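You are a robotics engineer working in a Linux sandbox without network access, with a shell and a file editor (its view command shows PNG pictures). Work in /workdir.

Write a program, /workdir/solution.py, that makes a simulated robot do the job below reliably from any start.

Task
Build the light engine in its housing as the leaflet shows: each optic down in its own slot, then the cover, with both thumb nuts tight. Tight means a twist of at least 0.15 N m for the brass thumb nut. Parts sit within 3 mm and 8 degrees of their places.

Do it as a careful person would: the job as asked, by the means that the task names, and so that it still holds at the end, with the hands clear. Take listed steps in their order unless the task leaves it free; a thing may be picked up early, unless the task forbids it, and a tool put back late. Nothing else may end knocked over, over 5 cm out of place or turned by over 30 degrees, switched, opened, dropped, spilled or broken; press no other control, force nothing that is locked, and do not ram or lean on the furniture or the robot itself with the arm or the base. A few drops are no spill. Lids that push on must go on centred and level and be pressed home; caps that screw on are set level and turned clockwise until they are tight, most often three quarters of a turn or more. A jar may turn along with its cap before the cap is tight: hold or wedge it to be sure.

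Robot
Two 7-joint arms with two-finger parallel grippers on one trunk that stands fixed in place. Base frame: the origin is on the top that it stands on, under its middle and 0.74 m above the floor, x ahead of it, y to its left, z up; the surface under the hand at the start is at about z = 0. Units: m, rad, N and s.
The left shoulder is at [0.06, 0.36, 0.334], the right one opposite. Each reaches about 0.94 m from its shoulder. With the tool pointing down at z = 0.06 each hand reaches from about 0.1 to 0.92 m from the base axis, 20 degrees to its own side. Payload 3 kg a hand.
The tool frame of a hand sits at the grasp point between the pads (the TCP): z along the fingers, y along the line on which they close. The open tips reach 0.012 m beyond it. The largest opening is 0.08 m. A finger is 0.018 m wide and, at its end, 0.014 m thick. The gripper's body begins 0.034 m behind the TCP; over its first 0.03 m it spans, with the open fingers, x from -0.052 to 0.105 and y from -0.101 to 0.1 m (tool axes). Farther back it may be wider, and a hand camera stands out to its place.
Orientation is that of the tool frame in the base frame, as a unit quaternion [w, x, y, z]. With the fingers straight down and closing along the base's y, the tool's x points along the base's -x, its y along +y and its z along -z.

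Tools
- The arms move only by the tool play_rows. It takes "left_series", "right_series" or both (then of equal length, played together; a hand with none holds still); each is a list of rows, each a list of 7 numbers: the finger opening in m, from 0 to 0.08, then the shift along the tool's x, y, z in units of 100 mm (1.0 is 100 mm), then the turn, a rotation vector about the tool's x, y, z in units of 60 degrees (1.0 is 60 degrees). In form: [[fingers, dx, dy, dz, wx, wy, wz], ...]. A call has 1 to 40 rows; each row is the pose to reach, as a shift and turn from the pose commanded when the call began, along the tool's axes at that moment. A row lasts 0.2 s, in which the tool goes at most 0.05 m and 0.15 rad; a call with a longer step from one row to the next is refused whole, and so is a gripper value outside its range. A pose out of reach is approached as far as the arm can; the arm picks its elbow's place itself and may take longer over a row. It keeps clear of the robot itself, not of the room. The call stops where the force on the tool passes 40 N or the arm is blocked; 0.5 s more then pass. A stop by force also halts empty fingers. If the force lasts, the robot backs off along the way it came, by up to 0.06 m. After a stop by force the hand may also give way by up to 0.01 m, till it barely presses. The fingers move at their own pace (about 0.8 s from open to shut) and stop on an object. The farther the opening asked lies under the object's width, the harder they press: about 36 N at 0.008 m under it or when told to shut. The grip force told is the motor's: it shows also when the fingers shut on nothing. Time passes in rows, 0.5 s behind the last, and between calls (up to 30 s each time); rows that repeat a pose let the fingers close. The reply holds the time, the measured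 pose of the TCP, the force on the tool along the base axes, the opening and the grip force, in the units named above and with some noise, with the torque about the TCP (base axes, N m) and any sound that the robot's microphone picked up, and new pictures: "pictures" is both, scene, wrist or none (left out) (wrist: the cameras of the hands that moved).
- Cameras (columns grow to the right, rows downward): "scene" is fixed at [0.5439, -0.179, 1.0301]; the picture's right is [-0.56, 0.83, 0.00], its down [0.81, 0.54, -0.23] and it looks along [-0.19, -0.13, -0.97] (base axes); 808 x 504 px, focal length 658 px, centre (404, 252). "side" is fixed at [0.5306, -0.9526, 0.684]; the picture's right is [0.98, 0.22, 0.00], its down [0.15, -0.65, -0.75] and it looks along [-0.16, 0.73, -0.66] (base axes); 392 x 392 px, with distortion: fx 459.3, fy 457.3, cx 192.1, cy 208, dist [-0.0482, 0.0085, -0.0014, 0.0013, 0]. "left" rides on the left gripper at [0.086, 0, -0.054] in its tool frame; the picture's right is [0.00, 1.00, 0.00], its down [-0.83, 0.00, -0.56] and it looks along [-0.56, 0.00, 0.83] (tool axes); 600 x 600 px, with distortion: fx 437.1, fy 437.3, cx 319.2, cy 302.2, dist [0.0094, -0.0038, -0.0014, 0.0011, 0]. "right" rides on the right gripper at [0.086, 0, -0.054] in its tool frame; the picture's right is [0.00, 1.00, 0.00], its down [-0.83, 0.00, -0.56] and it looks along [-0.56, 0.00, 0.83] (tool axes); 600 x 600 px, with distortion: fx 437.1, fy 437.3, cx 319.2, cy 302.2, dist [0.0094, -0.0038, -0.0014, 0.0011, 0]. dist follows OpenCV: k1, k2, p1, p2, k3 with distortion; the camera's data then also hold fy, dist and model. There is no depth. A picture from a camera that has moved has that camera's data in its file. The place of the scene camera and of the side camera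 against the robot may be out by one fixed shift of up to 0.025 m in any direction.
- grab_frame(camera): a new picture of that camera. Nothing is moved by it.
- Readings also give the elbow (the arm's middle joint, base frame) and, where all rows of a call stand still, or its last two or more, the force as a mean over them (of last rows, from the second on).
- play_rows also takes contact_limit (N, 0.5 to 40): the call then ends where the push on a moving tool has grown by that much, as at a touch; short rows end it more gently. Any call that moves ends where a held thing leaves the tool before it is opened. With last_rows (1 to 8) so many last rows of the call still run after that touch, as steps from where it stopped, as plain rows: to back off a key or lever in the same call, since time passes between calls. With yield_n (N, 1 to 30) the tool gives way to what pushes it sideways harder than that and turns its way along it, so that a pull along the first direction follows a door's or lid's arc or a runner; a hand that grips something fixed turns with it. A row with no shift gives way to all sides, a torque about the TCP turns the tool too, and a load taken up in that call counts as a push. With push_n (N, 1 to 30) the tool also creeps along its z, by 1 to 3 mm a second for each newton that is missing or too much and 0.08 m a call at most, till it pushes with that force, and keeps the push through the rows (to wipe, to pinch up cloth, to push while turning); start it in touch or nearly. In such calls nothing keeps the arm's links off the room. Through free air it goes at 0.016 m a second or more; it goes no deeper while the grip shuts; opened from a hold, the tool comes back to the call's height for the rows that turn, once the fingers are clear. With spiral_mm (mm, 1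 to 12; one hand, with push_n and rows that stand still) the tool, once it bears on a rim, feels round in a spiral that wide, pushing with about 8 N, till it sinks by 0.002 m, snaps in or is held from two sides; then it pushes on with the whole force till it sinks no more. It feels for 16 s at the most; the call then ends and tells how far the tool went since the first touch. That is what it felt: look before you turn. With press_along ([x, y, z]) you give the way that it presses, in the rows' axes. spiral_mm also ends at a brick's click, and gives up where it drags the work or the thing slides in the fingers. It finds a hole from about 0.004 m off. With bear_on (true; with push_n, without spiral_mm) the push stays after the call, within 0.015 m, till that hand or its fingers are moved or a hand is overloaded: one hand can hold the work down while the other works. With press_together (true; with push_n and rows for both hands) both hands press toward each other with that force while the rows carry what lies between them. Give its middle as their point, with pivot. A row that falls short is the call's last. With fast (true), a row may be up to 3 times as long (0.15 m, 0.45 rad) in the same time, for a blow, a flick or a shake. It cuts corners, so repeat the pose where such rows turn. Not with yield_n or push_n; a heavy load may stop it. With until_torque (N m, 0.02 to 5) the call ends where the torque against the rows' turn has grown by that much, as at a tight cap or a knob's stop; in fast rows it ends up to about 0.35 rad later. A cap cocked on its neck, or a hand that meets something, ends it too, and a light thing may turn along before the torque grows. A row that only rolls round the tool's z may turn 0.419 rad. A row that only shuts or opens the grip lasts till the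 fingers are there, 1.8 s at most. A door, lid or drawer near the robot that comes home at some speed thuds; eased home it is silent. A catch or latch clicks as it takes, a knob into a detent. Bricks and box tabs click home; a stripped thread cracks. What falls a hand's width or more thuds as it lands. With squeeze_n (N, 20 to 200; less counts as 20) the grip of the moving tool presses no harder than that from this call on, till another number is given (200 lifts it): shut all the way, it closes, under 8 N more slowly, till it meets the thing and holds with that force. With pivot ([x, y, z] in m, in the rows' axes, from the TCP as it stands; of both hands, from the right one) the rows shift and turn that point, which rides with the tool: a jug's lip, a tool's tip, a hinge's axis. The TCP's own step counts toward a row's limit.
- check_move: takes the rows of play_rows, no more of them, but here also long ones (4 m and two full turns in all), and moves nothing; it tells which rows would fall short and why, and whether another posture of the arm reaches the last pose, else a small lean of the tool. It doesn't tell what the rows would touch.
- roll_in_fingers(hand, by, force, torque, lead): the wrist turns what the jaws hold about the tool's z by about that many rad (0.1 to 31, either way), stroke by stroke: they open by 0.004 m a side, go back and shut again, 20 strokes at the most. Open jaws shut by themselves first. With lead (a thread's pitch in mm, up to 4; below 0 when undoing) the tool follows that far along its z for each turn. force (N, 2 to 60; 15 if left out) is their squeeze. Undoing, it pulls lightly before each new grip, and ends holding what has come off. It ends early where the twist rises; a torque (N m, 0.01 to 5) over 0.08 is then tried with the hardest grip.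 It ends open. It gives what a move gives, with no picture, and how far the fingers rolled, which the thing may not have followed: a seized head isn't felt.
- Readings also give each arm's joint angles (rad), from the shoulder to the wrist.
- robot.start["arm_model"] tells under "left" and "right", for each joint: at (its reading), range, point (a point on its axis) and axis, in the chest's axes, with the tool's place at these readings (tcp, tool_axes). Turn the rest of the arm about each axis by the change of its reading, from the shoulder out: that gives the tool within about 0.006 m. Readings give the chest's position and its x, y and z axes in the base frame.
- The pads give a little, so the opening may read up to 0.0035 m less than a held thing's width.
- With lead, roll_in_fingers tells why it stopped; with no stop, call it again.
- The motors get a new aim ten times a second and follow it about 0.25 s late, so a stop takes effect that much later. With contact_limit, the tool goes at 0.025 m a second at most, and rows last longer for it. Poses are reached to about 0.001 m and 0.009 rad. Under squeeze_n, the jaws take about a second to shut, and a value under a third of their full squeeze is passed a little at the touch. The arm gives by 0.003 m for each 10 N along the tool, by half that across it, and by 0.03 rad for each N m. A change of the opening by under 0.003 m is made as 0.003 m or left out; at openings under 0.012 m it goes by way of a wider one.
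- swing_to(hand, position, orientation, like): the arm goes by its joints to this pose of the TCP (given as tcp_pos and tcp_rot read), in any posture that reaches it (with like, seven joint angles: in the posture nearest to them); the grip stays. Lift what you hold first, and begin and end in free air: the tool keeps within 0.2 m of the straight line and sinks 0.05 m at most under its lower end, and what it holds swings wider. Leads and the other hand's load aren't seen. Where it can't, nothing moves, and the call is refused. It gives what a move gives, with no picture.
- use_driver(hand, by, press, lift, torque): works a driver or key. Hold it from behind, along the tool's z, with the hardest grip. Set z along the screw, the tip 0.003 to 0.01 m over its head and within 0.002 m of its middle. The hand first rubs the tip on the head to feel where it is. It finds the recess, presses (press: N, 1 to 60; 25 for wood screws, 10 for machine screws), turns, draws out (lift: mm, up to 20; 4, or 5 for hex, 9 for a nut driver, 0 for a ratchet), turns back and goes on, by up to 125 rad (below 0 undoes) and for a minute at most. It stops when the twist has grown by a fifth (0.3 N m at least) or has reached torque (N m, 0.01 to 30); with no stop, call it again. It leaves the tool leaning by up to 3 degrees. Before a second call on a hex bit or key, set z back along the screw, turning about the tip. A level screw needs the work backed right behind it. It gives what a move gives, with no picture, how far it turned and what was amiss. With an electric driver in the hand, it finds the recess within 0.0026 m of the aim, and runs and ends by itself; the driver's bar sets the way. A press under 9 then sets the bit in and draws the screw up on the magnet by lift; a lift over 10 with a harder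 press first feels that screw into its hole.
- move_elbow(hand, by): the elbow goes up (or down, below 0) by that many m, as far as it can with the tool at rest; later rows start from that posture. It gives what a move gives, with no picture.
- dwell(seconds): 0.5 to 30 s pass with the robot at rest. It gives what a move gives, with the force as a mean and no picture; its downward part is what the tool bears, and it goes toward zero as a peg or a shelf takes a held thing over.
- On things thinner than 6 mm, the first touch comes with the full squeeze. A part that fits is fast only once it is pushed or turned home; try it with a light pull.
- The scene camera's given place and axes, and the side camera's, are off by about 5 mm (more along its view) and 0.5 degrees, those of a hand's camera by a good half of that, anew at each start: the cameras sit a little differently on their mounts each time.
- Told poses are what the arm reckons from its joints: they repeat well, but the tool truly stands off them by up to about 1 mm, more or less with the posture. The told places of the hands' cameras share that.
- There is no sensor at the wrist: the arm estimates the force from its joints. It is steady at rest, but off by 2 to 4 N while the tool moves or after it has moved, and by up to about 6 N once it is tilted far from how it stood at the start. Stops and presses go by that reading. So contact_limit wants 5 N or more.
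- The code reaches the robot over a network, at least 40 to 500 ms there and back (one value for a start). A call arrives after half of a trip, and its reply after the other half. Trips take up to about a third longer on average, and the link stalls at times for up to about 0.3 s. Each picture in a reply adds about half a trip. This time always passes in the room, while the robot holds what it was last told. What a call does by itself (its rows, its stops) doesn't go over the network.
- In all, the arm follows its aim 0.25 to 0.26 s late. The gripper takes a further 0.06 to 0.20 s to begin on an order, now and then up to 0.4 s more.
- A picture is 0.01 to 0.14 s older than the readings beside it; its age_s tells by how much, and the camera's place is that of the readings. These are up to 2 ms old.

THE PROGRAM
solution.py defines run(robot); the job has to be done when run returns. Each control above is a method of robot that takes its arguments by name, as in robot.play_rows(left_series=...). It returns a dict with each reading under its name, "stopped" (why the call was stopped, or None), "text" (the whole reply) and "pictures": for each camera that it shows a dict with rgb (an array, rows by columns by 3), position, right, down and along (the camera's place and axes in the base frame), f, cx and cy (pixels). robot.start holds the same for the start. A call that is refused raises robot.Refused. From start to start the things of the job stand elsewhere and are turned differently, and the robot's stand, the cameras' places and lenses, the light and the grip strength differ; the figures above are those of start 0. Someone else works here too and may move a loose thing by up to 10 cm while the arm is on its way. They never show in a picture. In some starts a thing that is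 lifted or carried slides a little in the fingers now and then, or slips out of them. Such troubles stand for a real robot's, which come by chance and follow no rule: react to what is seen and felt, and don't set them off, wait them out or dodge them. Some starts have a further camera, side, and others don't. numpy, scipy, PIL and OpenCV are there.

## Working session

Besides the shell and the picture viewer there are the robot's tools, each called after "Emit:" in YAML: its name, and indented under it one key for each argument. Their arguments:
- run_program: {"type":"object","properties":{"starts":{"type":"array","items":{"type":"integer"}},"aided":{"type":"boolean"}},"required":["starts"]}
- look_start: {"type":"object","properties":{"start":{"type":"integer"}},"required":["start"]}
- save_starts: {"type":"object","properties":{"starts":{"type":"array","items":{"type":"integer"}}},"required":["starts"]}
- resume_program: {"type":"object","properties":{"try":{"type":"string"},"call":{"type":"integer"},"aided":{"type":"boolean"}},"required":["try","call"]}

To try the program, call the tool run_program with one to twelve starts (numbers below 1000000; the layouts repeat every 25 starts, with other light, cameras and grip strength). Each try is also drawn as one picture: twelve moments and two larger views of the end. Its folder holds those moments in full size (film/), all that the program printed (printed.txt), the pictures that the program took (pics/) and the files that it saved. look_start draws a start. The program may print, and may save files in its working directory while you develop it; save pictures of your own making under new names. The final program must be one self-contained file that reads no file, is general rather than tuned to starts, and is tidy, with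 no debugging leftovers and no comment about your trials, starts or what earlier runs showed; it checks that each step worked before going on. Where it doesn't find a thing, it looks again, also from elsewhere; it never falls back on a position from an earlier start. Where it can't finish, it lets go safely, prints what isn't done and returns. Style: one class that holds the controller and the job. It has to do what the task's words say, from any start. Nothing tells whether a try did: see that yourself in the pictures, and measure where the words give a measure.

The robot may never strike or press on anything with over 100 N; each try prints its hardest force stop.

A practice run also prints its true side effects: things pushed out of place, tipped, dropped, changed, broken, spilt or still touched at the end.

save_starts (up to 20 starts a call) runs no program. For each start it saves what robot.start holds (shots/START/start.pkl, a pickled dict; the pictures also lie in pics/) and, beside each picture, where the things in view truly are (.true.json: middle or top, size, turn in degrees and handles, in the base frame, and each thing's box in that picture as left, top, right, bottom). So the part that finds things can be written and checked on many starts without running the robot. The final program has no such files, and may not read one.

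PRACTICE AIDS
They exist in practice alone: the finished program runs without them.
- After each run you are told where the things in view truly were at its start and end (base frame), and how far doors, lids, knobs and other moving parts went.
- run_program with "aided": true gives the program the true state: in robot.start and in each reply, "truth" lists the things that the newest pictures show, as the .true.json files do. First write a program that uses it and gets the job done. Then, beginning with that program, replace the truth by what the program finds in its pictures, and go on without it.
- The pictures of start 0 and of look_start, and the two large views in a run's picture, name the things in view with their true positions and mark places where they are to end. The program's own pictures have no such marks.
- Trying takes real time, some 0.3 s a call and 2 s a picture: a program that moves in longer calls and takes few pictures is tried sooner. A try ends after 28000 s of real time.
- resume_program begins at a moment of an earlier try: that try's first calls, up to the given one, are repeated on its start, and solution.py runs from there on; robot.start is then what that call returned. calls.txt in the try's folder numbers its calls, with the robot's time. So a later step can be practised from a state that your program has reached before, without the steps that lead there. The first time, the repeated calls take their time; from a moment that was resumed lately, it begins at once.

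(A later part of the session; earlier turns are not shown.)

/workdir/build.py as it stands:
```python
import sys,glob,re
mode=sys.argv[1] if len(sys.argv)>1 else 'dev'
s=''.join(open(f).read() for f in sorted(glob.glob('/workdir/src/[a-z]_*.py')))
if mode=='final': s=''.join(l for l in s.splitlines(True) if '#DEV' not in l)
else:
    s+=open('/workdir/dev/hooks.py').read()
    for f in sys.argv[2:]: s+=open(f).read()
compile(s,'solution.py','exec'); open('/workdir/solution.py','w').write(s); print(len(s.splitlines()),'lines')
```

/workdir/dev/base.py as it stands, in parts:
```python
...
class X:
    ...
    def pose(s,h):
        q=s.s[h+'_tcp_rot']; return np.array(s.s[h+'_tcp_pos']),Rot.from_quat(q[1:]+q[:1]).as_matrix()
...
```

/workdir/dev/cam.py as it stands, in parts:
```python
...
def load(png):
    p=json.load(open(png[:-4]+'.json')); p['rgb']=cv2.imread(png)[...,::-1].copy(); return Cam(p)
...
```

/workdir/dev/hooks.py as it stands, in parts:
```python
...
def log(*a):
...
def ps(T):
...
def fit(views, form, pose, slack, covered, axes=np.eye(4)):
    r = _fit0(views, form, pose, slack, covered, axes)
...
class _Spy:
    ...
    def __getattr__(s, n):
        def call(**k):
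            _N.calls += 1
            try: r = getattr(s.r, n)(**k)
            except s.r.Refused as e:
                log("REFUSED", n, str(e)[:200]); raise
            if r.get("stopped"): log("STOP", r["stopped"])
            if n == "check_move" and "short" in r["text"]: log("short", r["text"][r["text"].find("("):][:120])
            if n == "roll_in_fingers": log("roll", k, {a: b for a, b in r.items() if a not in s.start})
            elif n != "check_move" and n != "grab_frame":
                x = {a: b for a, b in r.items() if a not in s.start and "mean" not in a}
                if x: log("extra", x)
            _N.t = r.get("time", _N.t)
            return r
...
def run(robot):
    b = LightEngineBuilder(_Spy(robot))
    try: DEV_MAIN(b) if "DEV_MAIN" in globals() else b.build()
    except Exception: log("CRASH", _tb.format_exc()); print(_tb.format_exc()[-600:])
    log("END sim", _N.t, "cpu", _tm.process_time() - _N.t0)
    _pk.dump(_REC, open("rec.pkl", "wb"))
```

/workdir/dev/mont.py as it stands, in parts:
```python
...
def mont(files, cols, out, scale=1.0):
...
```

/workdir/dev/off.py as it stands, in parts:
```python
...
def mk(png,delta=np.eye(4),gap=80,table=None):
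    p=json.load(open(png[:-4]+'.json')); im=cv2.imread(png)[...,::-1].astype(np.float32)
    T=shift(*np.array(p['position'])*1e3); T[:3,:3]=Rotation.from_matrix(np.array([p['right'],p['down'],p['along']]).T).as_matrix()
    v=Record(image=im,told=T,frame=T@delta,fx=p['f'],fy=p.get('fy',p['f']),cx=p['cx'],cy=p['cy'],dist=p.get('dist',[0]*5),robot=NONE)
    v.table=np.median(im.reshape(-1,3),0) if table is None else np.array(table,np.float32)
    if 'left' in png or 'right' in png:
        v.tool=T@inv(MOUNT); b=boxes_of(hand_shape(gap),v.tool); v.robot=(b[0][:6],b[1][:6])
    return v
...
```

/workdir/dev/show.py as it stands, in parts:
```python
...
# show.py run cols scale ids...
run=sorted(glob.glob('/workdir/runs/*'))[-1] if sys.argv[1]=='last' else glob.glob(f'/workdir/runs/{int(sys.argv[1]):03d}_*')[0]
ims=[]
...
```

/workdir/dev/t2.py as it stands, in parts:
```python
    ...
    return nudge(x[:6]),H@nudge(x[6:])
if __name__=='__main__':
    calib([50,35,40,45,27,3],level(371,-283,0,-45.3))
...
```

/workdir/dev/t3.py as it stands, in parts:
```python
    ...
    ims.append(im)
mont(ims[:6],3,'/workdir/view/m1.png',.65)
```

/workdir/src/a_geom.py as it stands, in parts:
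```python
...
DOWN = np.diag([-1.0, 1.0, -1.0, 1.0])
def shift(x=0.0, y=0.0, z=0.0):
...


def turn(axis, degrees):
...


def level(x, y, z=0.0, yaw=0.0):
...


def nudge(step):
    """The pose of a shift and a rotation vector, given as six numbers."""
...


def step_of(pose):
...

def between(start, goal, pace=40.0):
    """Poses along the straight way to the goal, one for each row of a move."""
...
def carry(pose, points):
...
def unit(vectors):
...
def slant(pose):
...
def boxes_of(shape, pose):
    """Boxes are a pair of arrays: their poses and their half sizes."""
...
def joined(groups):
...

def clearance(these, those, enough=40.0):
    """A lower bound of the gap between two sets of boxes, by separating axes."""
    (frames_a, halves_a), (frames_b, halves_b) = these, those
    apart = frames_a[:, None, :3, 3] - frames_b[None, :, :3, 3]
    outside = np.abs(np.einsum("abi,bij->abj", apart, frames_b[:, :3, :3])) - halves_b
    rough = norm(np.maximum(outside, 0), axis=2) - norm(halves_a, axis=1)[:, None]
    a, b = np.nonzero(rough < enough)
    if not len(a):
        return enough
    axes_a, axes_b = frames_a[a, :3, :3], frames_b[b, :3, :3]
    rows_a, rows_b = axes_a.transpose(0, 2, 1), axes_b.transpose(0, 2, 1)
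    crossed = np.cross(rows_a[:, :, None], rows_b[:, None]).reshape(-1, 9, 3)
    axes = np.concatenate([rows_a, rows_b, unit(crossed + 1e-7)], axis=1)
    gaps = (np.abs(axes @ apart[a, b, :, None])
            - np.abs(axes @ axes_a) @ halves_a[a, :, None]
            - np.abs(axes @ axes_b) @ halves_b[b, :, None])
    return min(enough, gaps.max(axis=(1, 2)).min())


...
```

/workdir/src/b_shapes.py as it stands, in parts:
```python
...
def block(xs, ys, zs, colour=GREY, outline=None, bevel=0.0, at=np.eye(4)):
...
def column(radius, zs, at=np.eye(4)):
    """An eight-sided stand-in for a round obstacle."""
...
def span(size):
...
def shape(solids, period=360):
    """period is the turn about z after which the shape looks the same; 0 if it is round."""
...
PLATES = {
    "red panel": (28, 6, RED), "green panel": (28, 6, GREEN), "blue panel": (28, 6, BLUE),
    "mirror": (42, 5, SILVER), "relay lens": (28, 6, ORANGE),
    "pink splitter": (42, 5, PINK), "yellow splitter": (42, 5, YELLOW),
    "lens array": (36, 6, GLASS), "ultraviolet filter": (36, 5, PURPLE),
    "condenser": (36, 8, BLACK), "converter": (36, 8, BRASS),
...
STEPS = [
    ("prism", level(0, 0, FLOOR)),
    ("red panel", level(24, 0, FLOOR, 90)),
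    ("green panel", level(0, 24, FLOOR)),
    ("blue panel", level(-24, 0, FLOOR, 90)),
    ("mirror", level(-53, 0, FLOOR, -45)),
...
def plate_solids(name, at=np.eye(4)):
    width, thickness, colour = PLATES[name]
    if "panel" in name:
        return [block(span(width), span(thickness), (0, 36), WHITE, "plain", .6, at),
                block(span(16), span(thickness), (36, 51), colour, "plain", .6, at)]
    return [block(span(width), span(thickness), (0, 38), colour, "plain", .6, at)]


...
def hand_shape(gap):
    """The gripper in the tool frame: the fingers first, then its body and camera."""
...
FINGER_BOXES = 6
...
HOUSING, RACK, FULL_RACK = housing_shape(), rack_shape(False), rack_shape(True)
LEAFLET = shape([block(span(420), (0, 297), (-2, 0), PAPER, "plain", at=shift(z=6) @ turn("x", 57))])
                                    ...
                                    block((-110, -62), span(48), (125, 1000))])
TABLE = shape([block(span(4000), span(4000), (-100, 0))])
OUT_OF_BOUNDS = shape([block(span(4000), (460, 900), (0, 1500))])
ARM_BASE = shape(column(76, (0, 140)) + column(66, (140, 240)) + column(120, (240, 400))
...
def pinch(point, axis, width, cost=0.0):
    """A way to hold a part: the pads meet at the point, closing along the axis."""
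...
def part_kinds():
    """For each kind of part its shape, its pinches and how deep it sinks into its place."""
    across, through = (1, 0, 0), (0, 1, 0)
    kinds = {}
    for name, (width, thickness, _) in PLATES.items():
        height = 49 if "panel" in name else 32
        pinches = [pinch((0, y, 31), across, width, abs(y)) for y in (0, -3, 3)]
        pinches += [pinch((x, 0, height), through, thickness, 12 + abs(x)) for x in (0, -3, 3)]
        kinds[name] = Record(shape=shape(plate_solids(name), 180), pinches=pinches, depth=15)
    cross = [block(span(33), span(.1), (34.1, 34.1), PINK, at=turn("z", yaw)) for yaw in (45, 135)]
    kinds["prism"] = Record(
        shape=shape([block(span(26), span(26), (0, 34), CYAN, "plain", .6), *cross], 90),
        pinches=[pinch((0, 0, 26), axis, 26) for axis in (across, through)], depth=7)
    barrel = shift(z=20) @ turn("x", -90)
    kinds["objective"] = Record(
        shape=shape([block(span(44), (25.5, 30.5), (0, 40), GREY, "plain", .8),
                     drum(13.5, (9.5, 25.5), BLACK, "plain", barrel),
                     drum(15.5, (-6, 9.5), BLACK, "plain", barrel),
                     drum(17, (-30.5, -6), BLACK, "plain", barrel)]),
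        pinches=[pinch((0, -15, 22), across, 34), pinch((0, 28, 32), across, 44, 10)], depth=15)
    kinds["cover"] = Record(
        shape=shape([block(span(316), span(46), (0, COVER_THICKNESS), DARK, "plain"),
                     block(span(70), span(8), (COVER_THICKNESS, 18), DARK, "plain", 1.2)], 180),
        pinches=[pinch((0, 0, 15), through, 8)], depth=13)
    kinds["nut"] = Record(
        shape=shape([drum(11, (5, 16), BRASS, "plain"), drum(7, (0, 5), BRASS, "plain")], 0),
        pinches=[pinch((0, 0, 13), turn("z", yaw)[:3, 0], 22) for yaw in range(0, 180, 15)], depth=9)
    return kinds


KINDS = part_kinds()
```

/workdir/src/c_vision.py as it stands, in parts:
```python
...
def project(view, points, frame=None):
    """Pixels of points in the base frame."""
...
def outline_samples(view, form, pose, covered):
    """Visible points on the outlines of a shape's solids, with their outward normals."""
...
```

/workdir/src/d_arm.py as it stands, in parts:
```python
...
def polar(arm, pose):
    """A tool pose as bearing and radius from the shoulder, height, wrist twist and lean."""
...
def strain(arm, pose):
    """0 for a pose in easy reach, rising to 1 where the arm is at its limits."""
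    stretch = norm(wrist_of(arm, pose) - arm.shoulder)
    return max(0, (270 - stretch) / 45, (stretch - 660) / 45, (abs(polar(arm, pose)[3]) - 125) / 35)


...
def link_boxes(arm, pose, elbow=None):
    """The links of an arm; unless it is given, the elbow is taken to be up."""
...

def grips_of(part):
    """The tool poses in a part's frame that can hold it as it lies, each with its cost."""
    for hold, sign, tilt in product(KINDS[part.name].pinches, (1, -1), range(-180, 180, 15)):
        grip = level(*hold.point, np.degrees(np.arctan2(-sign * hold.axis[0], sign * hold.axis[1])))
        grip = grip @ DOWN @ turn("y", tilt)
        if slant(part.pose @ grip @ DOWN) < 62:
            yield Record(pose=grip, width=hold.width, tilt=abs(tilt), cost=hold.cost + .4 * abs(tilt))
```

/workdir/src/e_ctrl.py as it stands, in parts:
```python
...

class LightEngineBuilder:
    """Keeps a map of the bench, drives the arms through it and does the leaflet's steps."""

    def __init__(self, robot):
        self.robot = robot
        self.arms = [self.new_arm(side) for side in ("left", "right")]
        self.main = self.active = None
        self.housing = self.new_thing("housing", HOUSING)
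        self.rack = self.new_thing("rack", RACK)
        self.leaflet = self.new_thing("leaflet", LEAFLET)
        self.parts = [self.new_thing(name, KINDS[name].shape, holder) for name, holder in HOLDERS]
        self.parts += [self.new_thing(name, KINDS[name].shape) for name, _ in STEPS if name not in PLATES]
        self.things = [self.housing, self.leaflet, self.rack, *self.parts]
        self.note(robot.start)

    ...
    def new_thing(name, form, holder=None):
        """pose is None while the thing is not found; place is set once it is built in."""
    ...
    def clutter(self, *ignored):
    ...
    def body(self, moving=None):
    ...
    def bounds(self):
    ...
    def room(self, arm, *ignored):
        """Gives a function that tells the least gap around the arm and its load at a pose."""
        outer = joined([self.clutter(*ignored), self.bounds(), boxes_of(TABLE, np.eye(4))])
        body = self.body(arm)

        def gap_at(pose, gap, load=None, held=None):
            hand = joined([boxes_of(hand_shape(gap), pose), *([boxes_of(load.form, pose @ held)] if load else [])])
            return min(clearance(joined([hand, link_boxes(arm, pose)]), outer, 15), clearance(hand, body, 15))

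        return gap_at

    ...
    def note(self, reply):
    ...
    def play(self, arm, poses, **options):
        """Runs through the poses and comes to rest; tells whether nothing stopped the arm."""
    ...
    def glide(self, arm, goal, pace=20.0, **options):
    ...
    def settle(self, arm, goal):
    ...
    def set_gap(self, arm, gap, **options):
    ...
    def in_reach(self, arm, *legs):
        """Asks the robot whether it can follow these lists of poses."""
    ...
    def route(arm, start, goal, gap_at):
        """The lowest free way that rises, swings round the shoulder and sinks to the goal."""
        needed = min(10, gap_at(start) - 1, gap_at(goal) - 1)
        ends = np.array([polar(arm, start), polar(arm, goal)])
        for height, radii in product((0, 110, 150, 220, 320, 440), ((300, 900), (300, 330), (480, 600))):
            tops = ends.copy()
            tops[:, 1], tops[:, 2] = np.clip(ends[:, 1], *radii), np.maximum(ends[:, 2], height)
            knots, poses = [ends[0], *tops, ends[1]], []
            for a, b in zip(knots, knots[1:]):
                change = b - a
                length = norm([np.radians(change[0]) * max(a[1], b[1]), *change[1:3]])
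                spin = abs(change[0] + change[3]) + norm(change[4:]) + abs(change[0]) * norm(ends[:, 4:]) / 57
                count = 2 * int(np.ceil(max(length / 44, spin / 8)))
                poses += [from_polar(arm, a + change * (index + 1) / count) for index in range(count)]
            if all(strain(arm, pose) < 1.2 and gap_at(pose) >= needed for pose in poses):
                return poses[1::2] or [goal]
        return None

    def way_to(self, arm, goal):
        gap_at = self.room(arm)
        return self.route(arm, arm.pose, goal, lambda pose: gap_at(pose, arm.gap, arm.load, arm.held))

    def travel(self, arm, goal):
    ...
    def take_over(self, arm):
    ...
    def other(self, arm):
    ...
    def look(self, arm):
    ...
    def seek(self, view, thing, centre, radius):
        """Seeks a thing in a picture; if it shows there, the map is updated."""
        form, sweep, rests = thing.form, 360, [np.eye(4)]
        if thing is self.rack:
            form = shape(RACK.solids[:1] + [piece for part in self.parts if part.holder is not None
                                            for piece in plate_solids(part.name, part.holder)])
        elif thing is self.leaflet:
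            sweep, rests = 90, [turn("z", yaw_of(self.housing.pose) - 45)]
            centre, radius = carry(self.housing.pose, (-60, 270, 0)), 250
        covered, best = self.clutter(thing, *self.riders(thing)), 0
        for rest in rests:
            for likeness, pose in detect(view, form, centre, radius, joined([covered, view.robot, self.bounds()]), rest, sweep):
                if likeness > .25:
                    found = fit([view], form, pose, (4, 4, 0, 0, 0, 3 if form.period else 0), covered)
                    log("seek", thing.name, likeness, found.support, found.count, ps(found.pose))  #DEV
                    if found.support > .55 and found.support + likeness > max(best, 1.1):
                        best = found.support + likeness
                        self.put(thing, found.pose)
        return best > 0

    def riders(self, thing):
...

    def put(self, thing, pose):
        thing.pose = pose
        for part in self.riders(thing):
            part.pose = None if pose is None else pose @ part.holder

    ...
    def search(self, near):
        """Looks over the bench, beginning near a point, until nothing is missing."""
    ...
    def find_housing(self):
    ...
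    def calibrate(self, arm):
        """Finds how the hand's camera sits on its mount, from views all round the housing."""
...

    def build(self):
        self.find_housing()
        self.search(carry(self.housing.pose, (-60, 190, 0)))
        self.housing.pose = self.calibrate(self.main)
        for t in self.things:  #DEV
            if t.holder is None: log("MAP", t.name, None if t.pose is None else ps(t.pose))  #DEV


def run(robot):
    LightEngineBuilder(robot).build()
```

```bash
cd /workdir && python3 - <<'E'
p='src/a_geom.py'; s=open(p).read()
s=s.replace('''def clearance(''','''def lowest(frames, halves):
    return np.min(frames[:, 2, 3] - np.sum(np.abs(frames[:, 2, :3]) * halves, axis=1))


def clearance(''')
open(p,'w').write(s)
p='src/b_shapes.py'; s=open(p).read()
s=s.replace('TABLE = shape([block(span(4000), span(4000), (-100, 0))])\n','')
s=s.replace('pinch((0, 0, 15), through, 8)','pinch((0, 0, 18), through, 8)').replace('pinch((0, 0, 13), turn("z", yaw)[:3, 0], 22) for yaw in range(0, 180, 15)','pinch((0, 0, 15), turn("z", yaw)[:3, 0], 22) for yaw in range(0, 180, 30)')
open(p,'w').write(s)
p='src/d_arm.py'; s=open(p).read()
s=s[:s.index('def grips_of')]+'''def grips_of(part):
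    """The tool poses in a part's frame that can hold it as it lies, each with its cost."""
    for hold, sign, tilt in product(KINDS[part.name].pinches, (1, -1), range(-180, 180, 15)):
        grip = level(*hold.point, np.degrees(np.arctan2(-sign * hold.axis[0], sign * hold.axis[1])))
        tool, hand = part.pose @ grip @ DOWN @ turn("y", tilt), hand_shape(hold.width + 2)
        if slant(tool @ DOWN) < 62:
            tool = shift(z=max(0, 1.5 - lowest(*boxes_of(hand, tool)))) @ tool
            if not part.form.period or clearance(boxes_of(hand, tool), boxes_of(part.form, part.pose)) > 0:
                yield Record(pose=inv(part.pose) @ tool, width=hold.width, tilt=abs(tilt),
                             cost=hold.cost + .5 * abs(tilt))


def likes_of(part, pose):
    """The poses in which a part looks the same as in the given one."""
    return [pose @ turn("z", yaw) for yaw in range(0, 360, part.form.period or 30)]


'''
open(p,'w').write(s)
p='src/e_ctrl.py'; s=open(p).read()
a=s.index('        outer = joined'); b=s.index('        return gap_at')
s=s[:a]+'''        things, body = joined([self.clutter(*ignored), self.bounds()]), self.body(arm)

        def gap_at(pose, gap, load=None, held=None):
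            frames, halves = boxes_of(hand_shape(gap), pose)
            hand = joined([(frames, halves), *([boxes_of(load.form, pose @ held)] if load else [])])
            return min(clearance(joined([hand, link_boxes(arm, pose)]), things, 15),
                       clearance(hand, body, 20) - 5, lowest(frames[FINGER_BOXES:], halves[FINGER_BOXES:]))

'''+s[b:]
s=s.replace("gap_at(pose, arm.gap, arm.load, arm.held)","gap_at(pose, round(arm.opening), arm.load, arm.held)")
s=s.replace('''        self.parts += [self.new_thing(name, KINDS[name].shape) for name, _ in STEPS if name not in PLATES]
''','''        self.parts += [self.new_thing(name, KINDS[name].shape)
                       for name in ("cover", "objective", "prism", "nut", "nut")]
''')
s=s[:s.index('    def build(self):')]
open(p,'w').write(s)
p='dev/hooks.py'; s=open(p).read()
s=s.replace('and "mean" not in a}','and "mean" not in a and "allow" not in a}')
open(p,'w').write(s)
E
cat > src/f_job.py <<'E'
    # -------- planning

    def plan(self, arm, part, goals, steepest):
        """The easiest grip and ways by which an arm brings a part to one of the goals."""
        gap_at, twist = self.room(arm, part), polar(arm, arm.pose)[3]

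        def effort(tool, gap):
            if strain(arm, tool) >= 1.15:
                return np.inf
            free = min(gap_at(tool @ shift(z=-back), gap) for back in (0, 20))
            return 30 * strain(arm, tool) + 25 / free if free > .9 else np.inf

        options = []
        for grip in grips_of(part):
            take = part.pose @ grip.pose
            cost = grip.cost + effort(take, grip.width + 8) if grip.tilt <= steepest else np.inf
            if cost < np.inf:
                start = polar(arm, take)[3:]
                costs = [effort(goal @ grip.pose, grip.width + 6)
                         + .03 * norm(polar(arm, goal @ grip.pose)[3:] - start) for goal in goals]
                options.append((cost + .01 * abs(start[0] - twist) + min(costs), grip, goals[np.argmin(costs)]))
        for cost, grip, goal in sorted(options, key=lambda option: option[0])[:25]:
            if cost == np.inf:
                break
            self.take_over(arm)
            gap_at = self.room(arm, part)
            take, put = part.pose @ grip.pose, goal @ grip.pose
            ready, clear = take @ shift(z=-STAND_OFF), put @ shift(z=-STAND_OFF)
            lifted, hover = shift(z=LIFT) @ take, shift(z=LIFT) @ put
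            legs = [self.way_to(arm, ready), between(ready, take), between(take, lifted),
                    self.route(arm, lifted, hover, lambda pose: gap_at(pose, grip.width, part, inv(grip.pose))),
                    between(hover, put), between(put, clear)]
            log("option", arm.side, part.name, cost, ps(grip.pose), [bool(leg) for leg in legs], polar(arm, take), polar(arm, put))  #DEV
            if all(legs) and self.in_reach(arm, *legs):
                spare = 24 if min(gap_at(take, grip.width + wider) for wider in (8, 24)) > 6 else 8
                return Record(arm=arm, grip=grip, goal=goal, way=legs[0], spare=spare)
        return None

    def free_spots(self, part):
        """Places on the bench, handy for the main arm, with room for a part and the fingers."""
        others = joined([self.clutter(part), self.body(self.active), self.bounds()])
        size = norm(part.form.points[:, :2], axis=1).max()
        pad, spots = shape(column(size + 25, (0, 60))), []
        for x, y in product(range(-400, 201, 30), range(-160, 201, 30)):
            spot = carry(self.housing.pose, (x, y, 0)) * (1, 1, 0)
            if 320 < norm(spot[:2] - self.main.shoulder[:2]) < 680:
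                free = clearance(boxes_of(pad, shift(*spot)), others)
                if free > 3:
                    spots.append((norm(spot - part.pose[:3, 3]) - 5 * free, spot))
        return [spot for _, spot in sorted(spots, key=lambda entry: entry[0])[:12:3]]

    def plan_step(self, part, place):
        """Plans to build a part in, or else to set it down where it is easier to take."""
        steepest = 0 if part.name == "nut" else 30
        plan = self.plan(self.main, part, likes_of(part, self.housing.pose @ place), steepest)
        if plan:
            plan.final = True
            return plan
        for spot, arm in product(self.free_spots(part), (self.main, self.other(self.main))):
            plan = self.plan(arm, part, [level(*spot, yaw) for yaw in range(0, 360, 30)], 60)
            if plan:
                plan.final = False
                return plan
        raise RuntimeError(f"no hand can get at the {part.name}")

    # -------- handling

    def locate(self, view, part):
        """Measures a part's pose in a picture from close by; tells whether it is still there."""
        if part.holder is not None:
            found = fit([view], self.form_of(self.rack), self.rack.pose, (2, 2, 1, 0, 0, 1),
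                        self.clutter(self.rack, *self.riders(self.rack)))
            log("rack", found.support, found.count, found.pose)  #DEV
            if found.support < .6:
                return False
            self.put(self.rack, found.pose)
        slack = (.4, .4, 0, 0, 0, .7) if part.holder is not None else (3, 3, 0, 0, 0, 3 if part.form.period else 0)
        found = fit([view], part.form, part.pose, slack, self.clutter(part))
        log("locate", part.name, found.support, found.count, found.pose, inv(part.pose) @ found.pose)  #DEV
        if found.support > .5:
            part.pose = found.pose
        return found.support > .5

    def take(self, plan, part):
        arm, tool = plan.arm, part.pose @ plan.grip.pose
        self.set_gap(arm, plan.grip.width + plan.spare)
        self.glide(arm, tool @ shift(z=-25))
        if self.glide(arm, tool, 4, contact_limit=TOUCH):
            self.settle(arm, tool)
            self.set_gap(arm, 0, squeeze_n=SQUEEZE)
            log("gripped", arm.opening, arm.force, inv(tool) @ arm.pose)  #DEV
            if abs(arm.opening - plan.grip.width) < 3.6:
                arm.load, arm.held, part.holder = part, inv(plan.grip.pose), None
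                return self.glide(arm, shift(z=LIFT) @ arm.pose, 6)
        self.let_go(arm, plan.grip.width + plan.spare)
        return False

    def let_go(self, arm, gap):
        self.set_gap(arm, gap)
        arm.load = arm.held = None
        self.glide(arm, arm.pose @ shift(z=-STAND_OFF), 12)

    def measure_load(self, arm, view):
        """Measures how the load sits in the fingers."""
        spin = 1 if arm.load.form.period else 0
        for slack in ((1.5, .4, 1.5, .5, 2, spin), (6, .4, 6, .5, 10, spin)):
            found = fit([view], arm.load.form, arm.pose @ arm.held, slack, joined([]), arm.pose)
            log("held", found.support, found.count, inv(arm.held) @ inv(arm.pose) @ found.pose)  #DEV
            if found.support > .6:
                arm.held = inv(arm.pose) @ found.pose
                return True
        return False

    def insert(self, arm, part, place):
        """Lowers the load into its place, feeling round where it meets the rim."""
        view = self.look(arm)
        self.measure_load(arm, view)
        covered = joined([self.clutter(self.housing), boxes_of(part.form, arm.pose @ arm.held)])
        housing = fit([view], HOUSING, self.housing.pose, (.5, .5, .4, 0, 0, .15), covered)
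        log("housing", housing.support, housing.count, inv(self.housing.pose @ place) @ housing.pose @ place)  #DEV
        seat = (housing.pose if housing.support > .6 else self.housing.pose) @ place @ inv(arm.held)
        rim = KINDS[part.name].depth
        ahead, aside = (unit(seat[:3, axis] * (1, 1, 0)) for axis in (0, 1))
        for x, y in ((0, 0), (.8, 0), (-.8, 0), (0, .8), (0, -.8), (1.6, 0), (-1.6, 0)):
            aim = shift(*(x * ahead + y * aside)) @ seat
            self.settle(arm, shift(z=rim + 2) @ aim)
            self.glide(arm, shift(z=rim - 4) @ aim, 2)
            log("entered", x, y, (arm.pose - aim)[:3, 3] - (0, 0, rim - 4), arm.force)  #DEV
            if arm.pose[2, 3] < aim[2, 3] + rim - 2.5:
                self.glide(arm, shift(z=-1.5) @ aim, 3, contact_limit=TOUCH)
                log("seated", (arm.pose - aim)[:3, 3], arm.force)  #DEV
                if arm.pose[2, 3] < aim[2, 3] + 1.2:
                    return True
        return False

    def tighten(self, arm):
        return True

    def do_step(self, name, place):
        part = next(part for part in self.parts if part.name == name and part.place is None)
        for _ in range(6):
            plan = self.plan_step(part, place)
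            arm, before = plan.arm, part.pose
            arm.gap = 80.0
            self.play(arm, plan.way)
            if not self.locate(self.look(arm), part):
                self.put(self.rack if part.holder is not None else part, None)
                self.search(before[:3, 3])
                continue
            if not self.take(plan, part):
                continue
            if not self.travel(arm, shift(z=LIFT) @ plan.goal @ plan.grip.pose):
                raise RuntimeError("travel failed")
            if plan.final:
                if not self.insert(arm, part, inv(self.housing.pose) @ plan.goal):
                    raise RuntimeError("insert failed")
                part.place = place
            else:
                self.glide(arm, shift(z=-1) @ plan.goal @ inv(arm.held), 3, contact_limit=TOUCH)
            part.pose = plan.goal
            self.let_go(arm, plan.grip.width + 6)
            if plan.final:
                found = fit([self.look(arm)], part.form, part.pose, (1, 1, 1, 1, 1, 1), self.clutter(part))
                log("DONE", name, found.support, found.count, inv(part.pose) @ found.pose)  #DEV
                return
        raise RuntimeError(f"the {name} would not go in")

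    def build(self):
        self.find_housing()
        self.search(carry(self.housing.pose, (-60, 190, 0)))
        self.housing.pose = self.calibrate(self.main)
        for t in self.things:  #DEV
            if t.holder is None: log("MAP", t.name, t.pose)  #DEV
        for name, place in STEPS[:17]:
            log("STEP", name); snap(self)  #DEV
            self.do_step(name, place)
        snap(self)  #DEV


def run(robot):
    LightEngineBuilder(robot).build()
E
python3 - <<'E'
p='/workdir/src/e_ctrl.py'; s=open(p).read()
s=s.replace('''

class LightEngineBuilder''','''
STAND_OFF, LIFT = 45.0, 24.0
TOUCH, SQUEEZE = 9.0, 40.0


class LightEngineBuilder''',1)
s=s.replace('''        form, sweep, rests = thing.form, 360, [np.eye(4)]
        if thing is self.rack:
            form = shape(RACK.solids[:1] + [piece for part in self.parts if part.holder is not None
                                            for piece in plate_solids(part.name, part.holder)])
        elif thing''','''        form, sweep, rests = self.form_of(thing), 360, [np.eye(4)]
        if thing''')
s=s.replace('''    def put(self''','''    def form_of(self, thing):
        loads = [piece for part in self.riders(thing) for piece in plate_solids(part.name, part.holder)]
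        return shape(thing.form.solids + loads) if loads else thing.form

    def put(self''')
open(p,'w').write(s)
p='/workdir/dev/hooks.py'; s=open(p).read()
s=s.replace('def run(robot):','''_SNAP = {}
def snap(b):
    _SNAP[_N.calls] = _pk.dumps({k: v for k, v in vars(b).items() if k != "robot"})
def restore(b, blob):
    import zlib, base64
    vars(b).update(_pk.loads(zlib.decompress(base64.b85decode(blob))))
    for t in b.things: t.form = KINDS[t.name].shape if t.name in KINDS else {"housing": HOUSING, "rack": RACK, "leaflet": LEAFLET}[t.name]
    b.note(b.robot.dwell(seconds=.5))
def run(robot):''').replace('''    _pk.dump(_REC''','''    _pk.dump(_SNAP, open("snap.pkl", "wb"))
    _pk.dump(_REC''')
open(p,'w').write(s)
E
python3 build.py dev
```

```text
1172 lines
```

Emit:
run_program:
  starts: [0]

```text
start 0: the program ran to its end; ended at 248 s after 191 calls; force stops 0; side effects: optics mirror0 is still touched; picture: runs/007_start0/film.png
truly, at the start (base frame, m): ultraviolet filter middle [0.593, -0.366, 0.027], turned -55.0 degrees; lens array middle [0.514, -0.421, 0.027], turned -55.0 degrees; lens array middle [0.578, -0.457, 0.027], turned -55.0 degrees; polarising converter middle [0.657, -0.402, 0.027], turned -55.0 degrees; condenser middle [0.499, -0.512, 0.027], turned -55.0 degrees; yellow colour splitter middle [0.552, -0.475, 0.027], turned -55.0 degrees; pink colour splitter middle [0.54, -0.403, 0.027], turned -55.0 degrees; fold mirror middle [0.462, -0.458, 0.027], turned -55.0 degrees; fold mirror middle [0.631, -0.42, 0.027], turned -55.0 degrees; fold mirror middle [0.619, -0.348, 0.027], turned -55.0 degrees; relay lens middle [0.567, -0.384, 0.027], turned -55.0 degrees; blue picture panel middle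 [0.604, -0.438, 0.034], turned -55.0 degrees; green picture panel middle [0.488, -0.439, 0.034], turned -55.0 degrees; red picture panel middle [0.526, -0.493, 0.034], turned -55.0 degrees; cross prism middle [0.212, -0.432, 0.017], turned -13.0 degrees; flanged objective middle [0.327, -0.057, 0.02], turned 4.0 degrees
truly, at the end (base frame, m): ultraviolet filter middle [0.593, -0.366, 0.027], turned -55.0 degrees; lens array middle [0.514, -0.421, 0.027], turned -55.0 degrees; lens array middle [0.578, -0.456, 0.027], turned -55.0 degrees; polarising converter middle [0.657, -0.401, 0.027], turned -55.0 degrees; condenser middle [0.5, -0.511, 0.027], turned -55.0 degrees; yellow colour splitter middle [0.552, -0.475, 0.027], turned -55.0 degrees; pink colour splitter middle [0.541, -0.402, 0.027], turned -55.0 degrees; fold mirror middle [0.331, -0.246, 0.045], turned -90.0 degrees; fold mirror middle [0.631, -0.42, 0.027], turned -55.0 degrees; fold mirror middle [0.619, -0.347, 0.027], turned -55.0 degrees; relay lens middle [0.567, -0.384, 0.027], turned -55.0 degrees; blue picture panel middle [0.351, -0.268, 0.038], turned 46.0 degrees; green picture panel middle [0.385, -0.268, 0.038], turned -45.0 degrees; red picture panel middle [0.386, -0.302, 0.038], turned 44.0 degrees; cross prism middle [0.368, -0.285, 0.029], turned 44.0 degrees; flanged objective middle [0.327, -0.057, 0.02], turned 4.0 degrees
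Traceback (most recent call last):
  File "solution.py", line 1168, in run
    try: DEV_MAIN(b) if "DEV_MAIN" in globals() else b.build()
                                                     ~~~~~~~^^
  File "solution.py", line 1102, in build
    self.do_step(name, place)
    ~~~~~~~~~~~~^^^^^^^^^^^^^
  File "solution.py", line 1082, in do_step
    raise RuntimeError("insert failed")
RuntimeError: insert failed
```

```bash
cd /workdir; grep -v -E "^[0-9]+ (seek|cal|MAP)" runs/007_start0/log.txt | cut -c1-200 | head -90
```

```text
43 STEP prism
43 option right prism 29.76 [0.00 -0.00 26.00 | 180.00 -45.00 90.00] [True, True, True, True, True, True] [-25.80 168.36 26.00 -31.20 -10.73 43.70] [-24.90 326.30 26.00 9.90 -36.82 25.87]
47 locate prism 1.00 81 [211.76 -432.92 -0.00 | 0.00 0.00 77.41] [0.28 -0.12 -0.00 | 0.00 0.00 -0.59]
54 gripped 26.00 [1.60 0.10 0.50] [0.84 -0.40 -0.15 | 0.48 -0.24 0.28]
58 STOP stopped in row 10 (right hand): the force on the tool changed by as much as was asked; the commanded pose now lies on the row's line, as far along as the tool got
58 extra {'stopped in row 10 (right hand)': "the force on the tool changed by as much as was asked; the commanded pose now lies on the row's line, as far along as the tool got"}
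60 option right prism 26.84 [-0.00 0.00 26.00 | 180.00 -30.00 90.00] [True, True, True, True, True, True] [-24.90 326.30 26.00 9.90 -24.55 17.25] [13.58 318.27 37.52 -13.37 -15.67 25.54]
63 locate prism 0.92 133 [356.92 -497.41 0.00 | 0.00 0.00 120.20] [-0.57 -0.78 0.00 | 0.00 0.00 0.20]
68 gripped 26.00 [2.20 0.50 1.10] [-0.02 -0.04 -0.12 | -0.04 0.37 0.04]
72 held 0.89 152 [0.24 -1.11 -0.41 | -2.95 -0.78 0.43]
72 housing 0.99 328 [0.01 0.26 -0.11 | 0.00 -0.00 0.01]
76 entered 0 0 [0.04 0.78 0.06] [1.20 -0.70 1.10]
77 STOP stopped in row 3 (right hand): the force on the tool changed by as much as was asked; the commanded pose now lies on the row's line, as far along as the tool got
77 extra {'stopped in row 3 (right hand)': "the force on the tool changed by as much as was asked; the commanded pose now lies on the row's line, as far along as the tool got"}
77 seated [0.44 0.38 0.66] [1.20 1.70 2.00]
80 DONE prism 1.00 119 [-0.28 0.48 0.49 | -0.03 0.09 -0.47]
80 STEP red panel
80 option right red panel 19.40 [0.00 0.00 31.00 | -180.00 0.00 -90.00] [True, True, True, True, True, True] [-16.09 484.72 39.00 6.12 -0.00 0.00] [10.05 331.48 42.50 80.15 0.06 -0.00]
83 rack 0.82 994 [559.96 -430.25 -0.34 | 0.00 0.00 -54.84]
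83 locate red panel 0.73 139 [526.65 -494.07 7.66 | 0.00 0.00 -54.76] [-0.02 0.01 0.00 | 0.00 0.00 0.07]
90 gripped 28.00 [-0.10 0.20 0.60] [-0.18 -0.53 0.16 | 0.00 0.00 0.32]
94 held 0.79 148 [0.10 0.15 0.27 | -0.24 1.08 0.94]
94 housing 0.99 502 [-0.27 0.17 0.23 | -0.00 -0.00 -0.09]
98 entered 0 0 [0.19 0.02 -0.45] [-0.80 0.30 1.80]
99 seated [-0.01 0.12 0.45] [-0.50 -0.30 6.40]
102 DONE red panel 0.78 129 [-0.77 0.23 -0.28 | 0.42 1.54 0.30]
102 STEP green panel
102 option right green panel 14.90 [0.00 3.00 31.00 | 180.00 0.00 -90.00] [True, True, True, True, True, True] [-10.32 438.18 38.66 0.48 -0.00 0.00] [15.96 341.55 42.54 -15.76 0.06 -0.01]
105 rack 0.88 992 [560.17 -430.36 -0.53 | 0.00 0.00 -54.77]
105 locate green panel 0.66 143 [488.80 -440.21 7.47 | 0.00 0.00 -54.73] [-0.12 0.02 0.00 | 0.00 0.00 0.04]
112 gripped 28.00 [0.30 1.20 0.30] [-0.22 -0.30 0.07 | -0.11 -0.03 0.10]
116 held 0.78 155 [0.23 0.63 0.56 | 0.86 0.67 0.24]
116 housing 0.99 484 [0.09 -0.11 0.11 | -0.00 0.00 0.00]
120 entered 0 0 [0.15 -0.13 0.76] [2.40 2.50 1.80]
121 STOP stopped in row 6 (right hand): the force on the tool changed by as much as was asked; the commanded pose now lies on the row's line, as far along as the tool got
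121 extra {'stopped in row 6 (right hand)': "the force on the tool changed by as much as was asked; the commanded pose now lies on the row's line, as far along as the tool got"}
121 seated [0.15 0.27 0.16] [1.10 0.20 0.60]
124 DONE green panel 0.59 101 [-0.32 -0.35 0.22 | 0.26 0.19 0.03]
124 STEP blue panel
124 option right blue panel 38.22 [-0.00 3.00 31.00 | 180.00 15.00 -90.00] [True, True, True, True, True, True] [-8.02 553.22 38.47 -1.75 10.28 -10.92] [17.90 304.98 42.54 72.30 13.39 6.87]
127 rack 0.83 863 [560.12 -430.63 -0.06 | 0.00 0.00 -54.88]
127 locate blue panel 0.57 114 [606.01 -438.69 7.94 | 0.00 0.00 -54.89] [-0.01 0.90 0.00 | 0.00 0.00 -0.01]
134 gripped 28.00 [-0.80 -0.60 1.50] [0.25 0.65 0.49 | 0.11 -0.16 0.09]
138 held 0.62 157 [0.01 -1.17 0.94 | -1.09 1.17 -0.70]
138 housing 0.95 408 [0.09 0.10 0.03 | -0.00 -0.00 -0.05]
142 entered 0 0 [0.09 -0.13 -0.10] [1.30 0.60 1.20]
143 STOP stopped in row 6 (right hand): the force on the tool changed by as much as was asked; the commanded pose now lies on the row's line, as far along as the tool got
143 extra {'stopped in row 6 (right hand)': "the force on the tool changed by as much as was asked; the commanded pose now lies on the row's line, as far along as the tool got"}
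143 seated [0.19 -0.03 0.60] [0.40 -0.60 1.10]
146 DONE blue panel 0.49 94 [-0.32 0.53 -0.07 | 0.44 -0.51 -0.02]
146 STEP mirror
146 option right mirror 41.32 [-3.00 -0.00 32.00 | 180.00 -30.00 0.00] [True, True, True, True, True, True] [-13.54 412.34 39.94 93.66 -19.82 -22.52] [22.95 295.11 43.57 22.25 -27.61 11.59]
149 rack 0.90 652 [560.04 -430.03 -0.41 | 0.00 0.00 -54.65]
149 locate mirror 0.87 71 [462.93 -458.66 7.59 | 0.00 0.00 -54.59] [0.17 0.23 0.00 | 0.00 0.00 0.06]
156 gripped 5.00 [-0.50 0.30 1.20] [-0.31 -0.19 0.04 | -0.25 -0.02 0.22]
160 held 0.96 157 [0.39 -0.19 3.33 | -0.08 -0.49 0.11]
160 housing 0.99 312 [0.01 -0.10 -0.00 | 0.00 0.00 -0.09]
164 entered 0 0 [-0.21 -0.02 0.14] [0.20 -4.00 4.20]
165 STOP stopped in row 5 (right hand): the force on the tool changed by as much as was asked; the commanded pose now lies on the row's line, as far along as the tool got
165 extra {'stopped in row 5 (right hand)': "the force on the tool changed by as much as was asked; the commanded pose now lies on the row's line, as far along as the tool got"}
165 seated [0.09 -0.12 3.24] [1.40 -0.90 4.10]
169 entered 0.80 0 [0.19 -0.12 -0.26] [-0.10 0.40 2.40]
170 STOP stopped in row 6 (right hand): the force on the tool changed by as much as was asked; the commanded pose now lies on the row's line, as far along as the tool got
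170 extra {'stopped in row 6 (right hand)': "the force on the tool changed by as much as was asked; the commanded pose now lies on the row's line, as far along as the tool got"}
170 seated [0.09 0.48 3.44] [0.10 1.10 3.30]
174 entered -0.80 0 [0.59 -0.42 5.54] [-1.40 -7.30 19.50]
178 entered 0 0.80 [0.09 -0.02 5.14] [0.90 -3.00 17.00]
182 entered 0 -0.80 [-0.41 -0.02 5.14] [-6.10 -7.30 21.40]
186 entered 1.60 0 [-0.41 0.78 0.74] [1.10 1.90 1.60]
187 STOP stopped in row 5 (right hand): the force on the tool changed by as much as was asked; the commanded pose now lies on the row's line, as far along as the tool got
187 extra {'stopped in row 5 (right hand)': "the force on the tool changed by as much as was asked; the commanded pose now lies on the row's line, as far along as the tool got"}
187 seated [-0.01 0.98 3.14] [-0.10 0.50 4.10]
191 entered -1.60 0 [0.19 -0.62 5.64] [-4.30 -12.70 27.80]
191 CRASH Traceback (most recent call last):
  File "solution.py", line 1168, in run
    try: DEV_MAIN(b) if "DEV_MAIN" in globals() else b.build()
                                                     ~~~~~~~^^
  File "solution.py", line 1102, in build
    self.do_step(name, place)
    ~~~~~~~~~~~~^^^^^^^^^^^^^
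  File "solution.py", line 1082, in do_step
    raise RuntimeError("insert failed")
RuntimeError: insert failed

191 END sim 248.10 cpu 17.15
```

```bash
cd /workdir && cat > dev/rec.py <<'E'
import sys; sys.path.insert(0,'/workdir/dev')
from off import *
def rundir(r): return sorted(glob.glob('/workdir/runs/*'))[-1] if r=='last' else glob.glob(f'/workdir/runs/{int(r):03d}_*')[0]
_idx={}
def image_of(d,v):
    if d not in _idx: _idx[d]=[(f,np.array(json.load(open(f))['position'])*1e3) for f in sorted(glob.glob(d+'/pics/*.json'),key=lambda f:int(f.split('/')[-1].split('_')[0]))]
    c=[f for f,p in _idx[d] if norm(p-v.told[:3,3])<.01 and '/000_' not in f]
    if len(c)>1 and hasattr(v,'sum'): c=[f for f in c if int(cv2.imread(f[:-5]+'.png').sum())==v.sum] or c
    return cv2.imread(c[0][:-5]+'.png')[...,::-1].astype(np.float32)
def load(r):
    d=rundir(r); R=pickle.load(open(d+'/rec.pkl','rb'))
    for e in R: e.dir=d
    return R
def views(e): return [Record(**vars(v),image=image_of(e.dir,v)) for v in e.views]
def form(e): return KINDS[e.name].shape if e.name in KINDS else {'housing':HOUSING,'leaflet':LEAFLET}.get(e.name,e.form)
def crop(e,pose=None,size=400,f=None):
    v=views(e)[-1]; f=f or form(e); pose=e.out if pose is None else pose
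    px=project(v,carry(pose,f.points)).clip(0,v.image.shape[1::-1]); c=(px.min(0)+px.max(0))/2; h=max(np.ptp(px,axis=0).max()*.65,30); z=size/2/h
    M=np.array([[z,0,size/2-z*c[0]],[0,z,size/2-z*c[1]]]); im=cv2.warpAffine((255*(v.image[...,::-1]/255)**.8).clip(0,255).astype(np.uint8),M,(size,size),flags=cv2.INTER_CUBIC)
    for p in outline_samples(v,f,pose,joined([e.covered,v.robot])).pixels: cv2.circle(im,tuple(np.round((M[:,:2]@p+M[:,2])*4).astype(int).tolist()),3,(0,255,0),-1,8,2)
    im=im[::-1,::-1].copy(); cv2.putText(im,f"{e.dir.split('/')[-1][:3]}:{e.call} {e.name} {getattr(e,'support',0):.2f}",(3,14),0,.5,(0,255,255),1); return im
if __name__=='__main__':
    # rec.py run cols size call[:name] ...
    R=load(sys.argv[1]); ims=[]
    for a in sys.argv[4:]:
        c,_,n=a.partition(':'); es=[e for e in R if e.op=='fit' and e.call==int(c) and (n in e.name if n else e.name not in('housing','rack'))]
        ims.append(crop(es[-1],size=int(sys.argv[3])))
    mont(ims,int(sys.argv[2]),'/workdir/view/m1.png')
E
python3 dev/rec.py 7 3 500 72 94 138 160 127 146
```

```text
(no output)
```

View /workdir/view/m1.png

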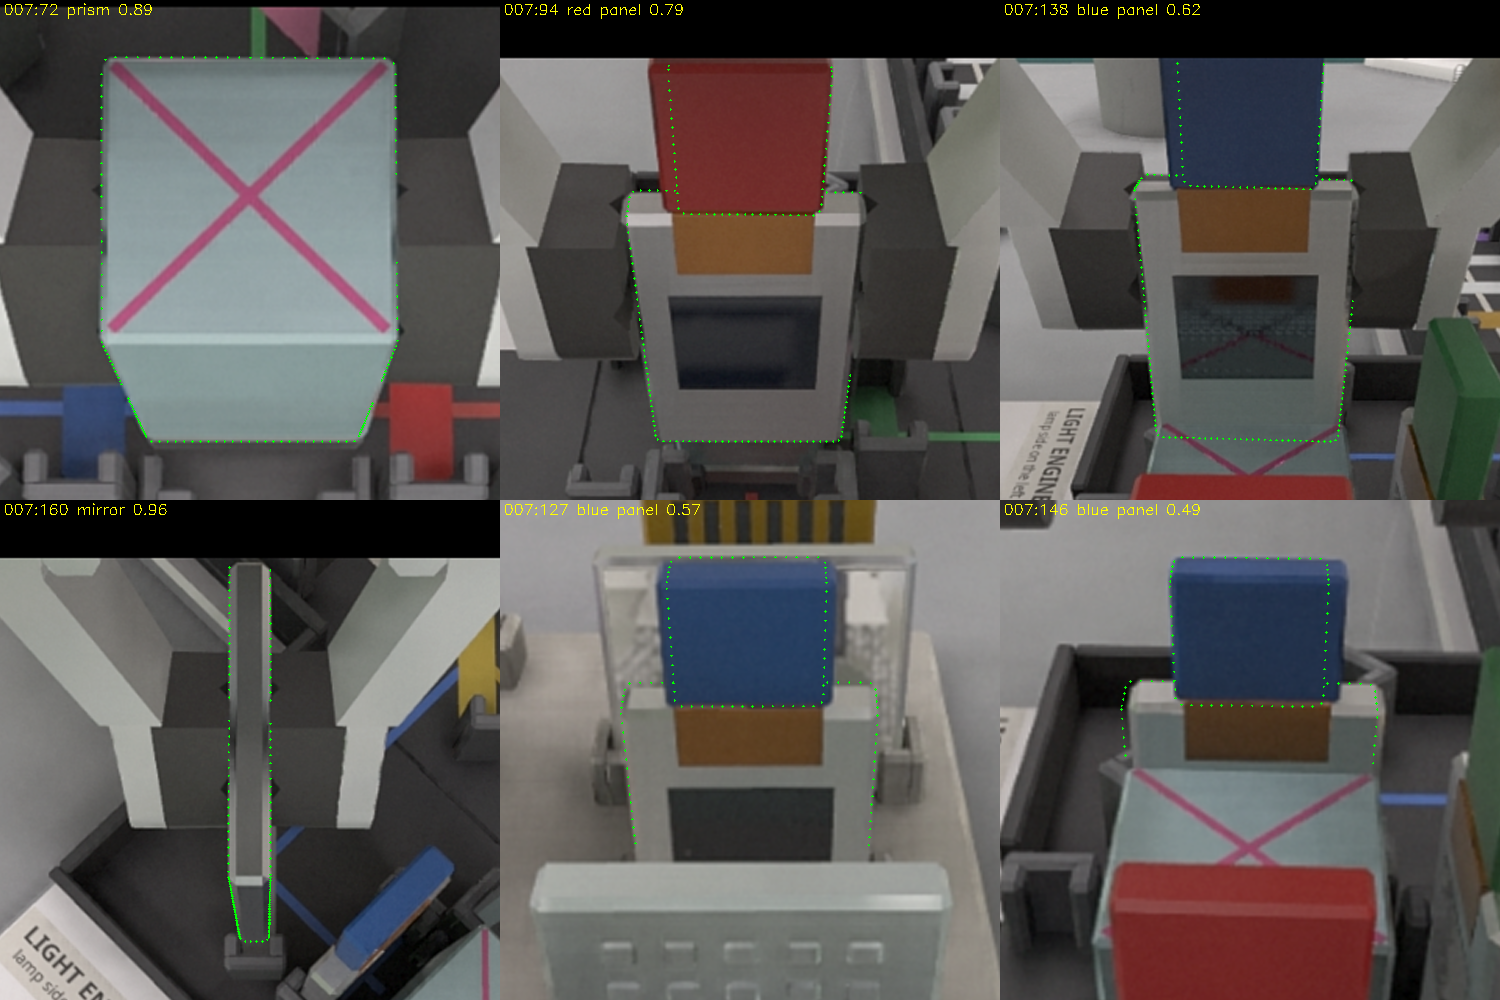

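```bash
cd /workdir && python3 - <<'E'
p='src/b_shapes.py'; s=open(p).read()
s=s.replace('block(span(16), span(thickness), (36, 51)','block(span(18), span(thickness), (36, 51)').replace('"plain", .6','"plain", .8')
open(p,'w').write(s)
p='src/d_arm.py'; s=open(p).read()
s=s.replace('(270 - stretch) / 45','(231 - stretch) / 15')
open(p,'w').write(s)
p='src/e_ctrl.py'; s=open(p).read()
s=s.replace('((300, 900), (300, 330), (480, 600))','((315, 900), (315, 330), (480, 600))')
open(p,'w').write(s)
p='src/f_job.py'; s=open(p).read()
s=s.replace('''            if strain(arm, tool) >= 1.15:
                return np.inf
''','''            worst = max(strain(arm, tool), strain(arm, tool @ shift(z=-STAND_OFF)))
            if worst >= 1:
                return np.inf
''').replace("30 * strain(arm, tool) + 25","20 * worst + 25")
s=s.replace("((1.5, .4, 1.5, .5, 2, spin), (6,","((.1, .2, .05, .05, .1, spin / 5), (6,")
s=s.replace("arm.load, arm.held, part.holder = part, inv(plan.grip.pose), None","""off = step_of(inv(arm.pose) @ tool) * (1, 0, 1, 0, 1, 0)
                arm.load, arm.held, part.holder = part, nudge(off) @ inv(plan.grip.pose), None""")
open(p,'w').write(s)
p='dev/hooks.py'; s=open(p).read()
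s=s.replace('log("STOP", r["stopped"])','log("STOP", "touch" if "as much as was asked" in r["stopped"] else r["stopped"])').replace('and "allow" not in a}','and "allow" not in a and "stopped in" not in a}')
open(p,'w').write(s)
E
python3 build.py dev
```

```text
1174 lines
```

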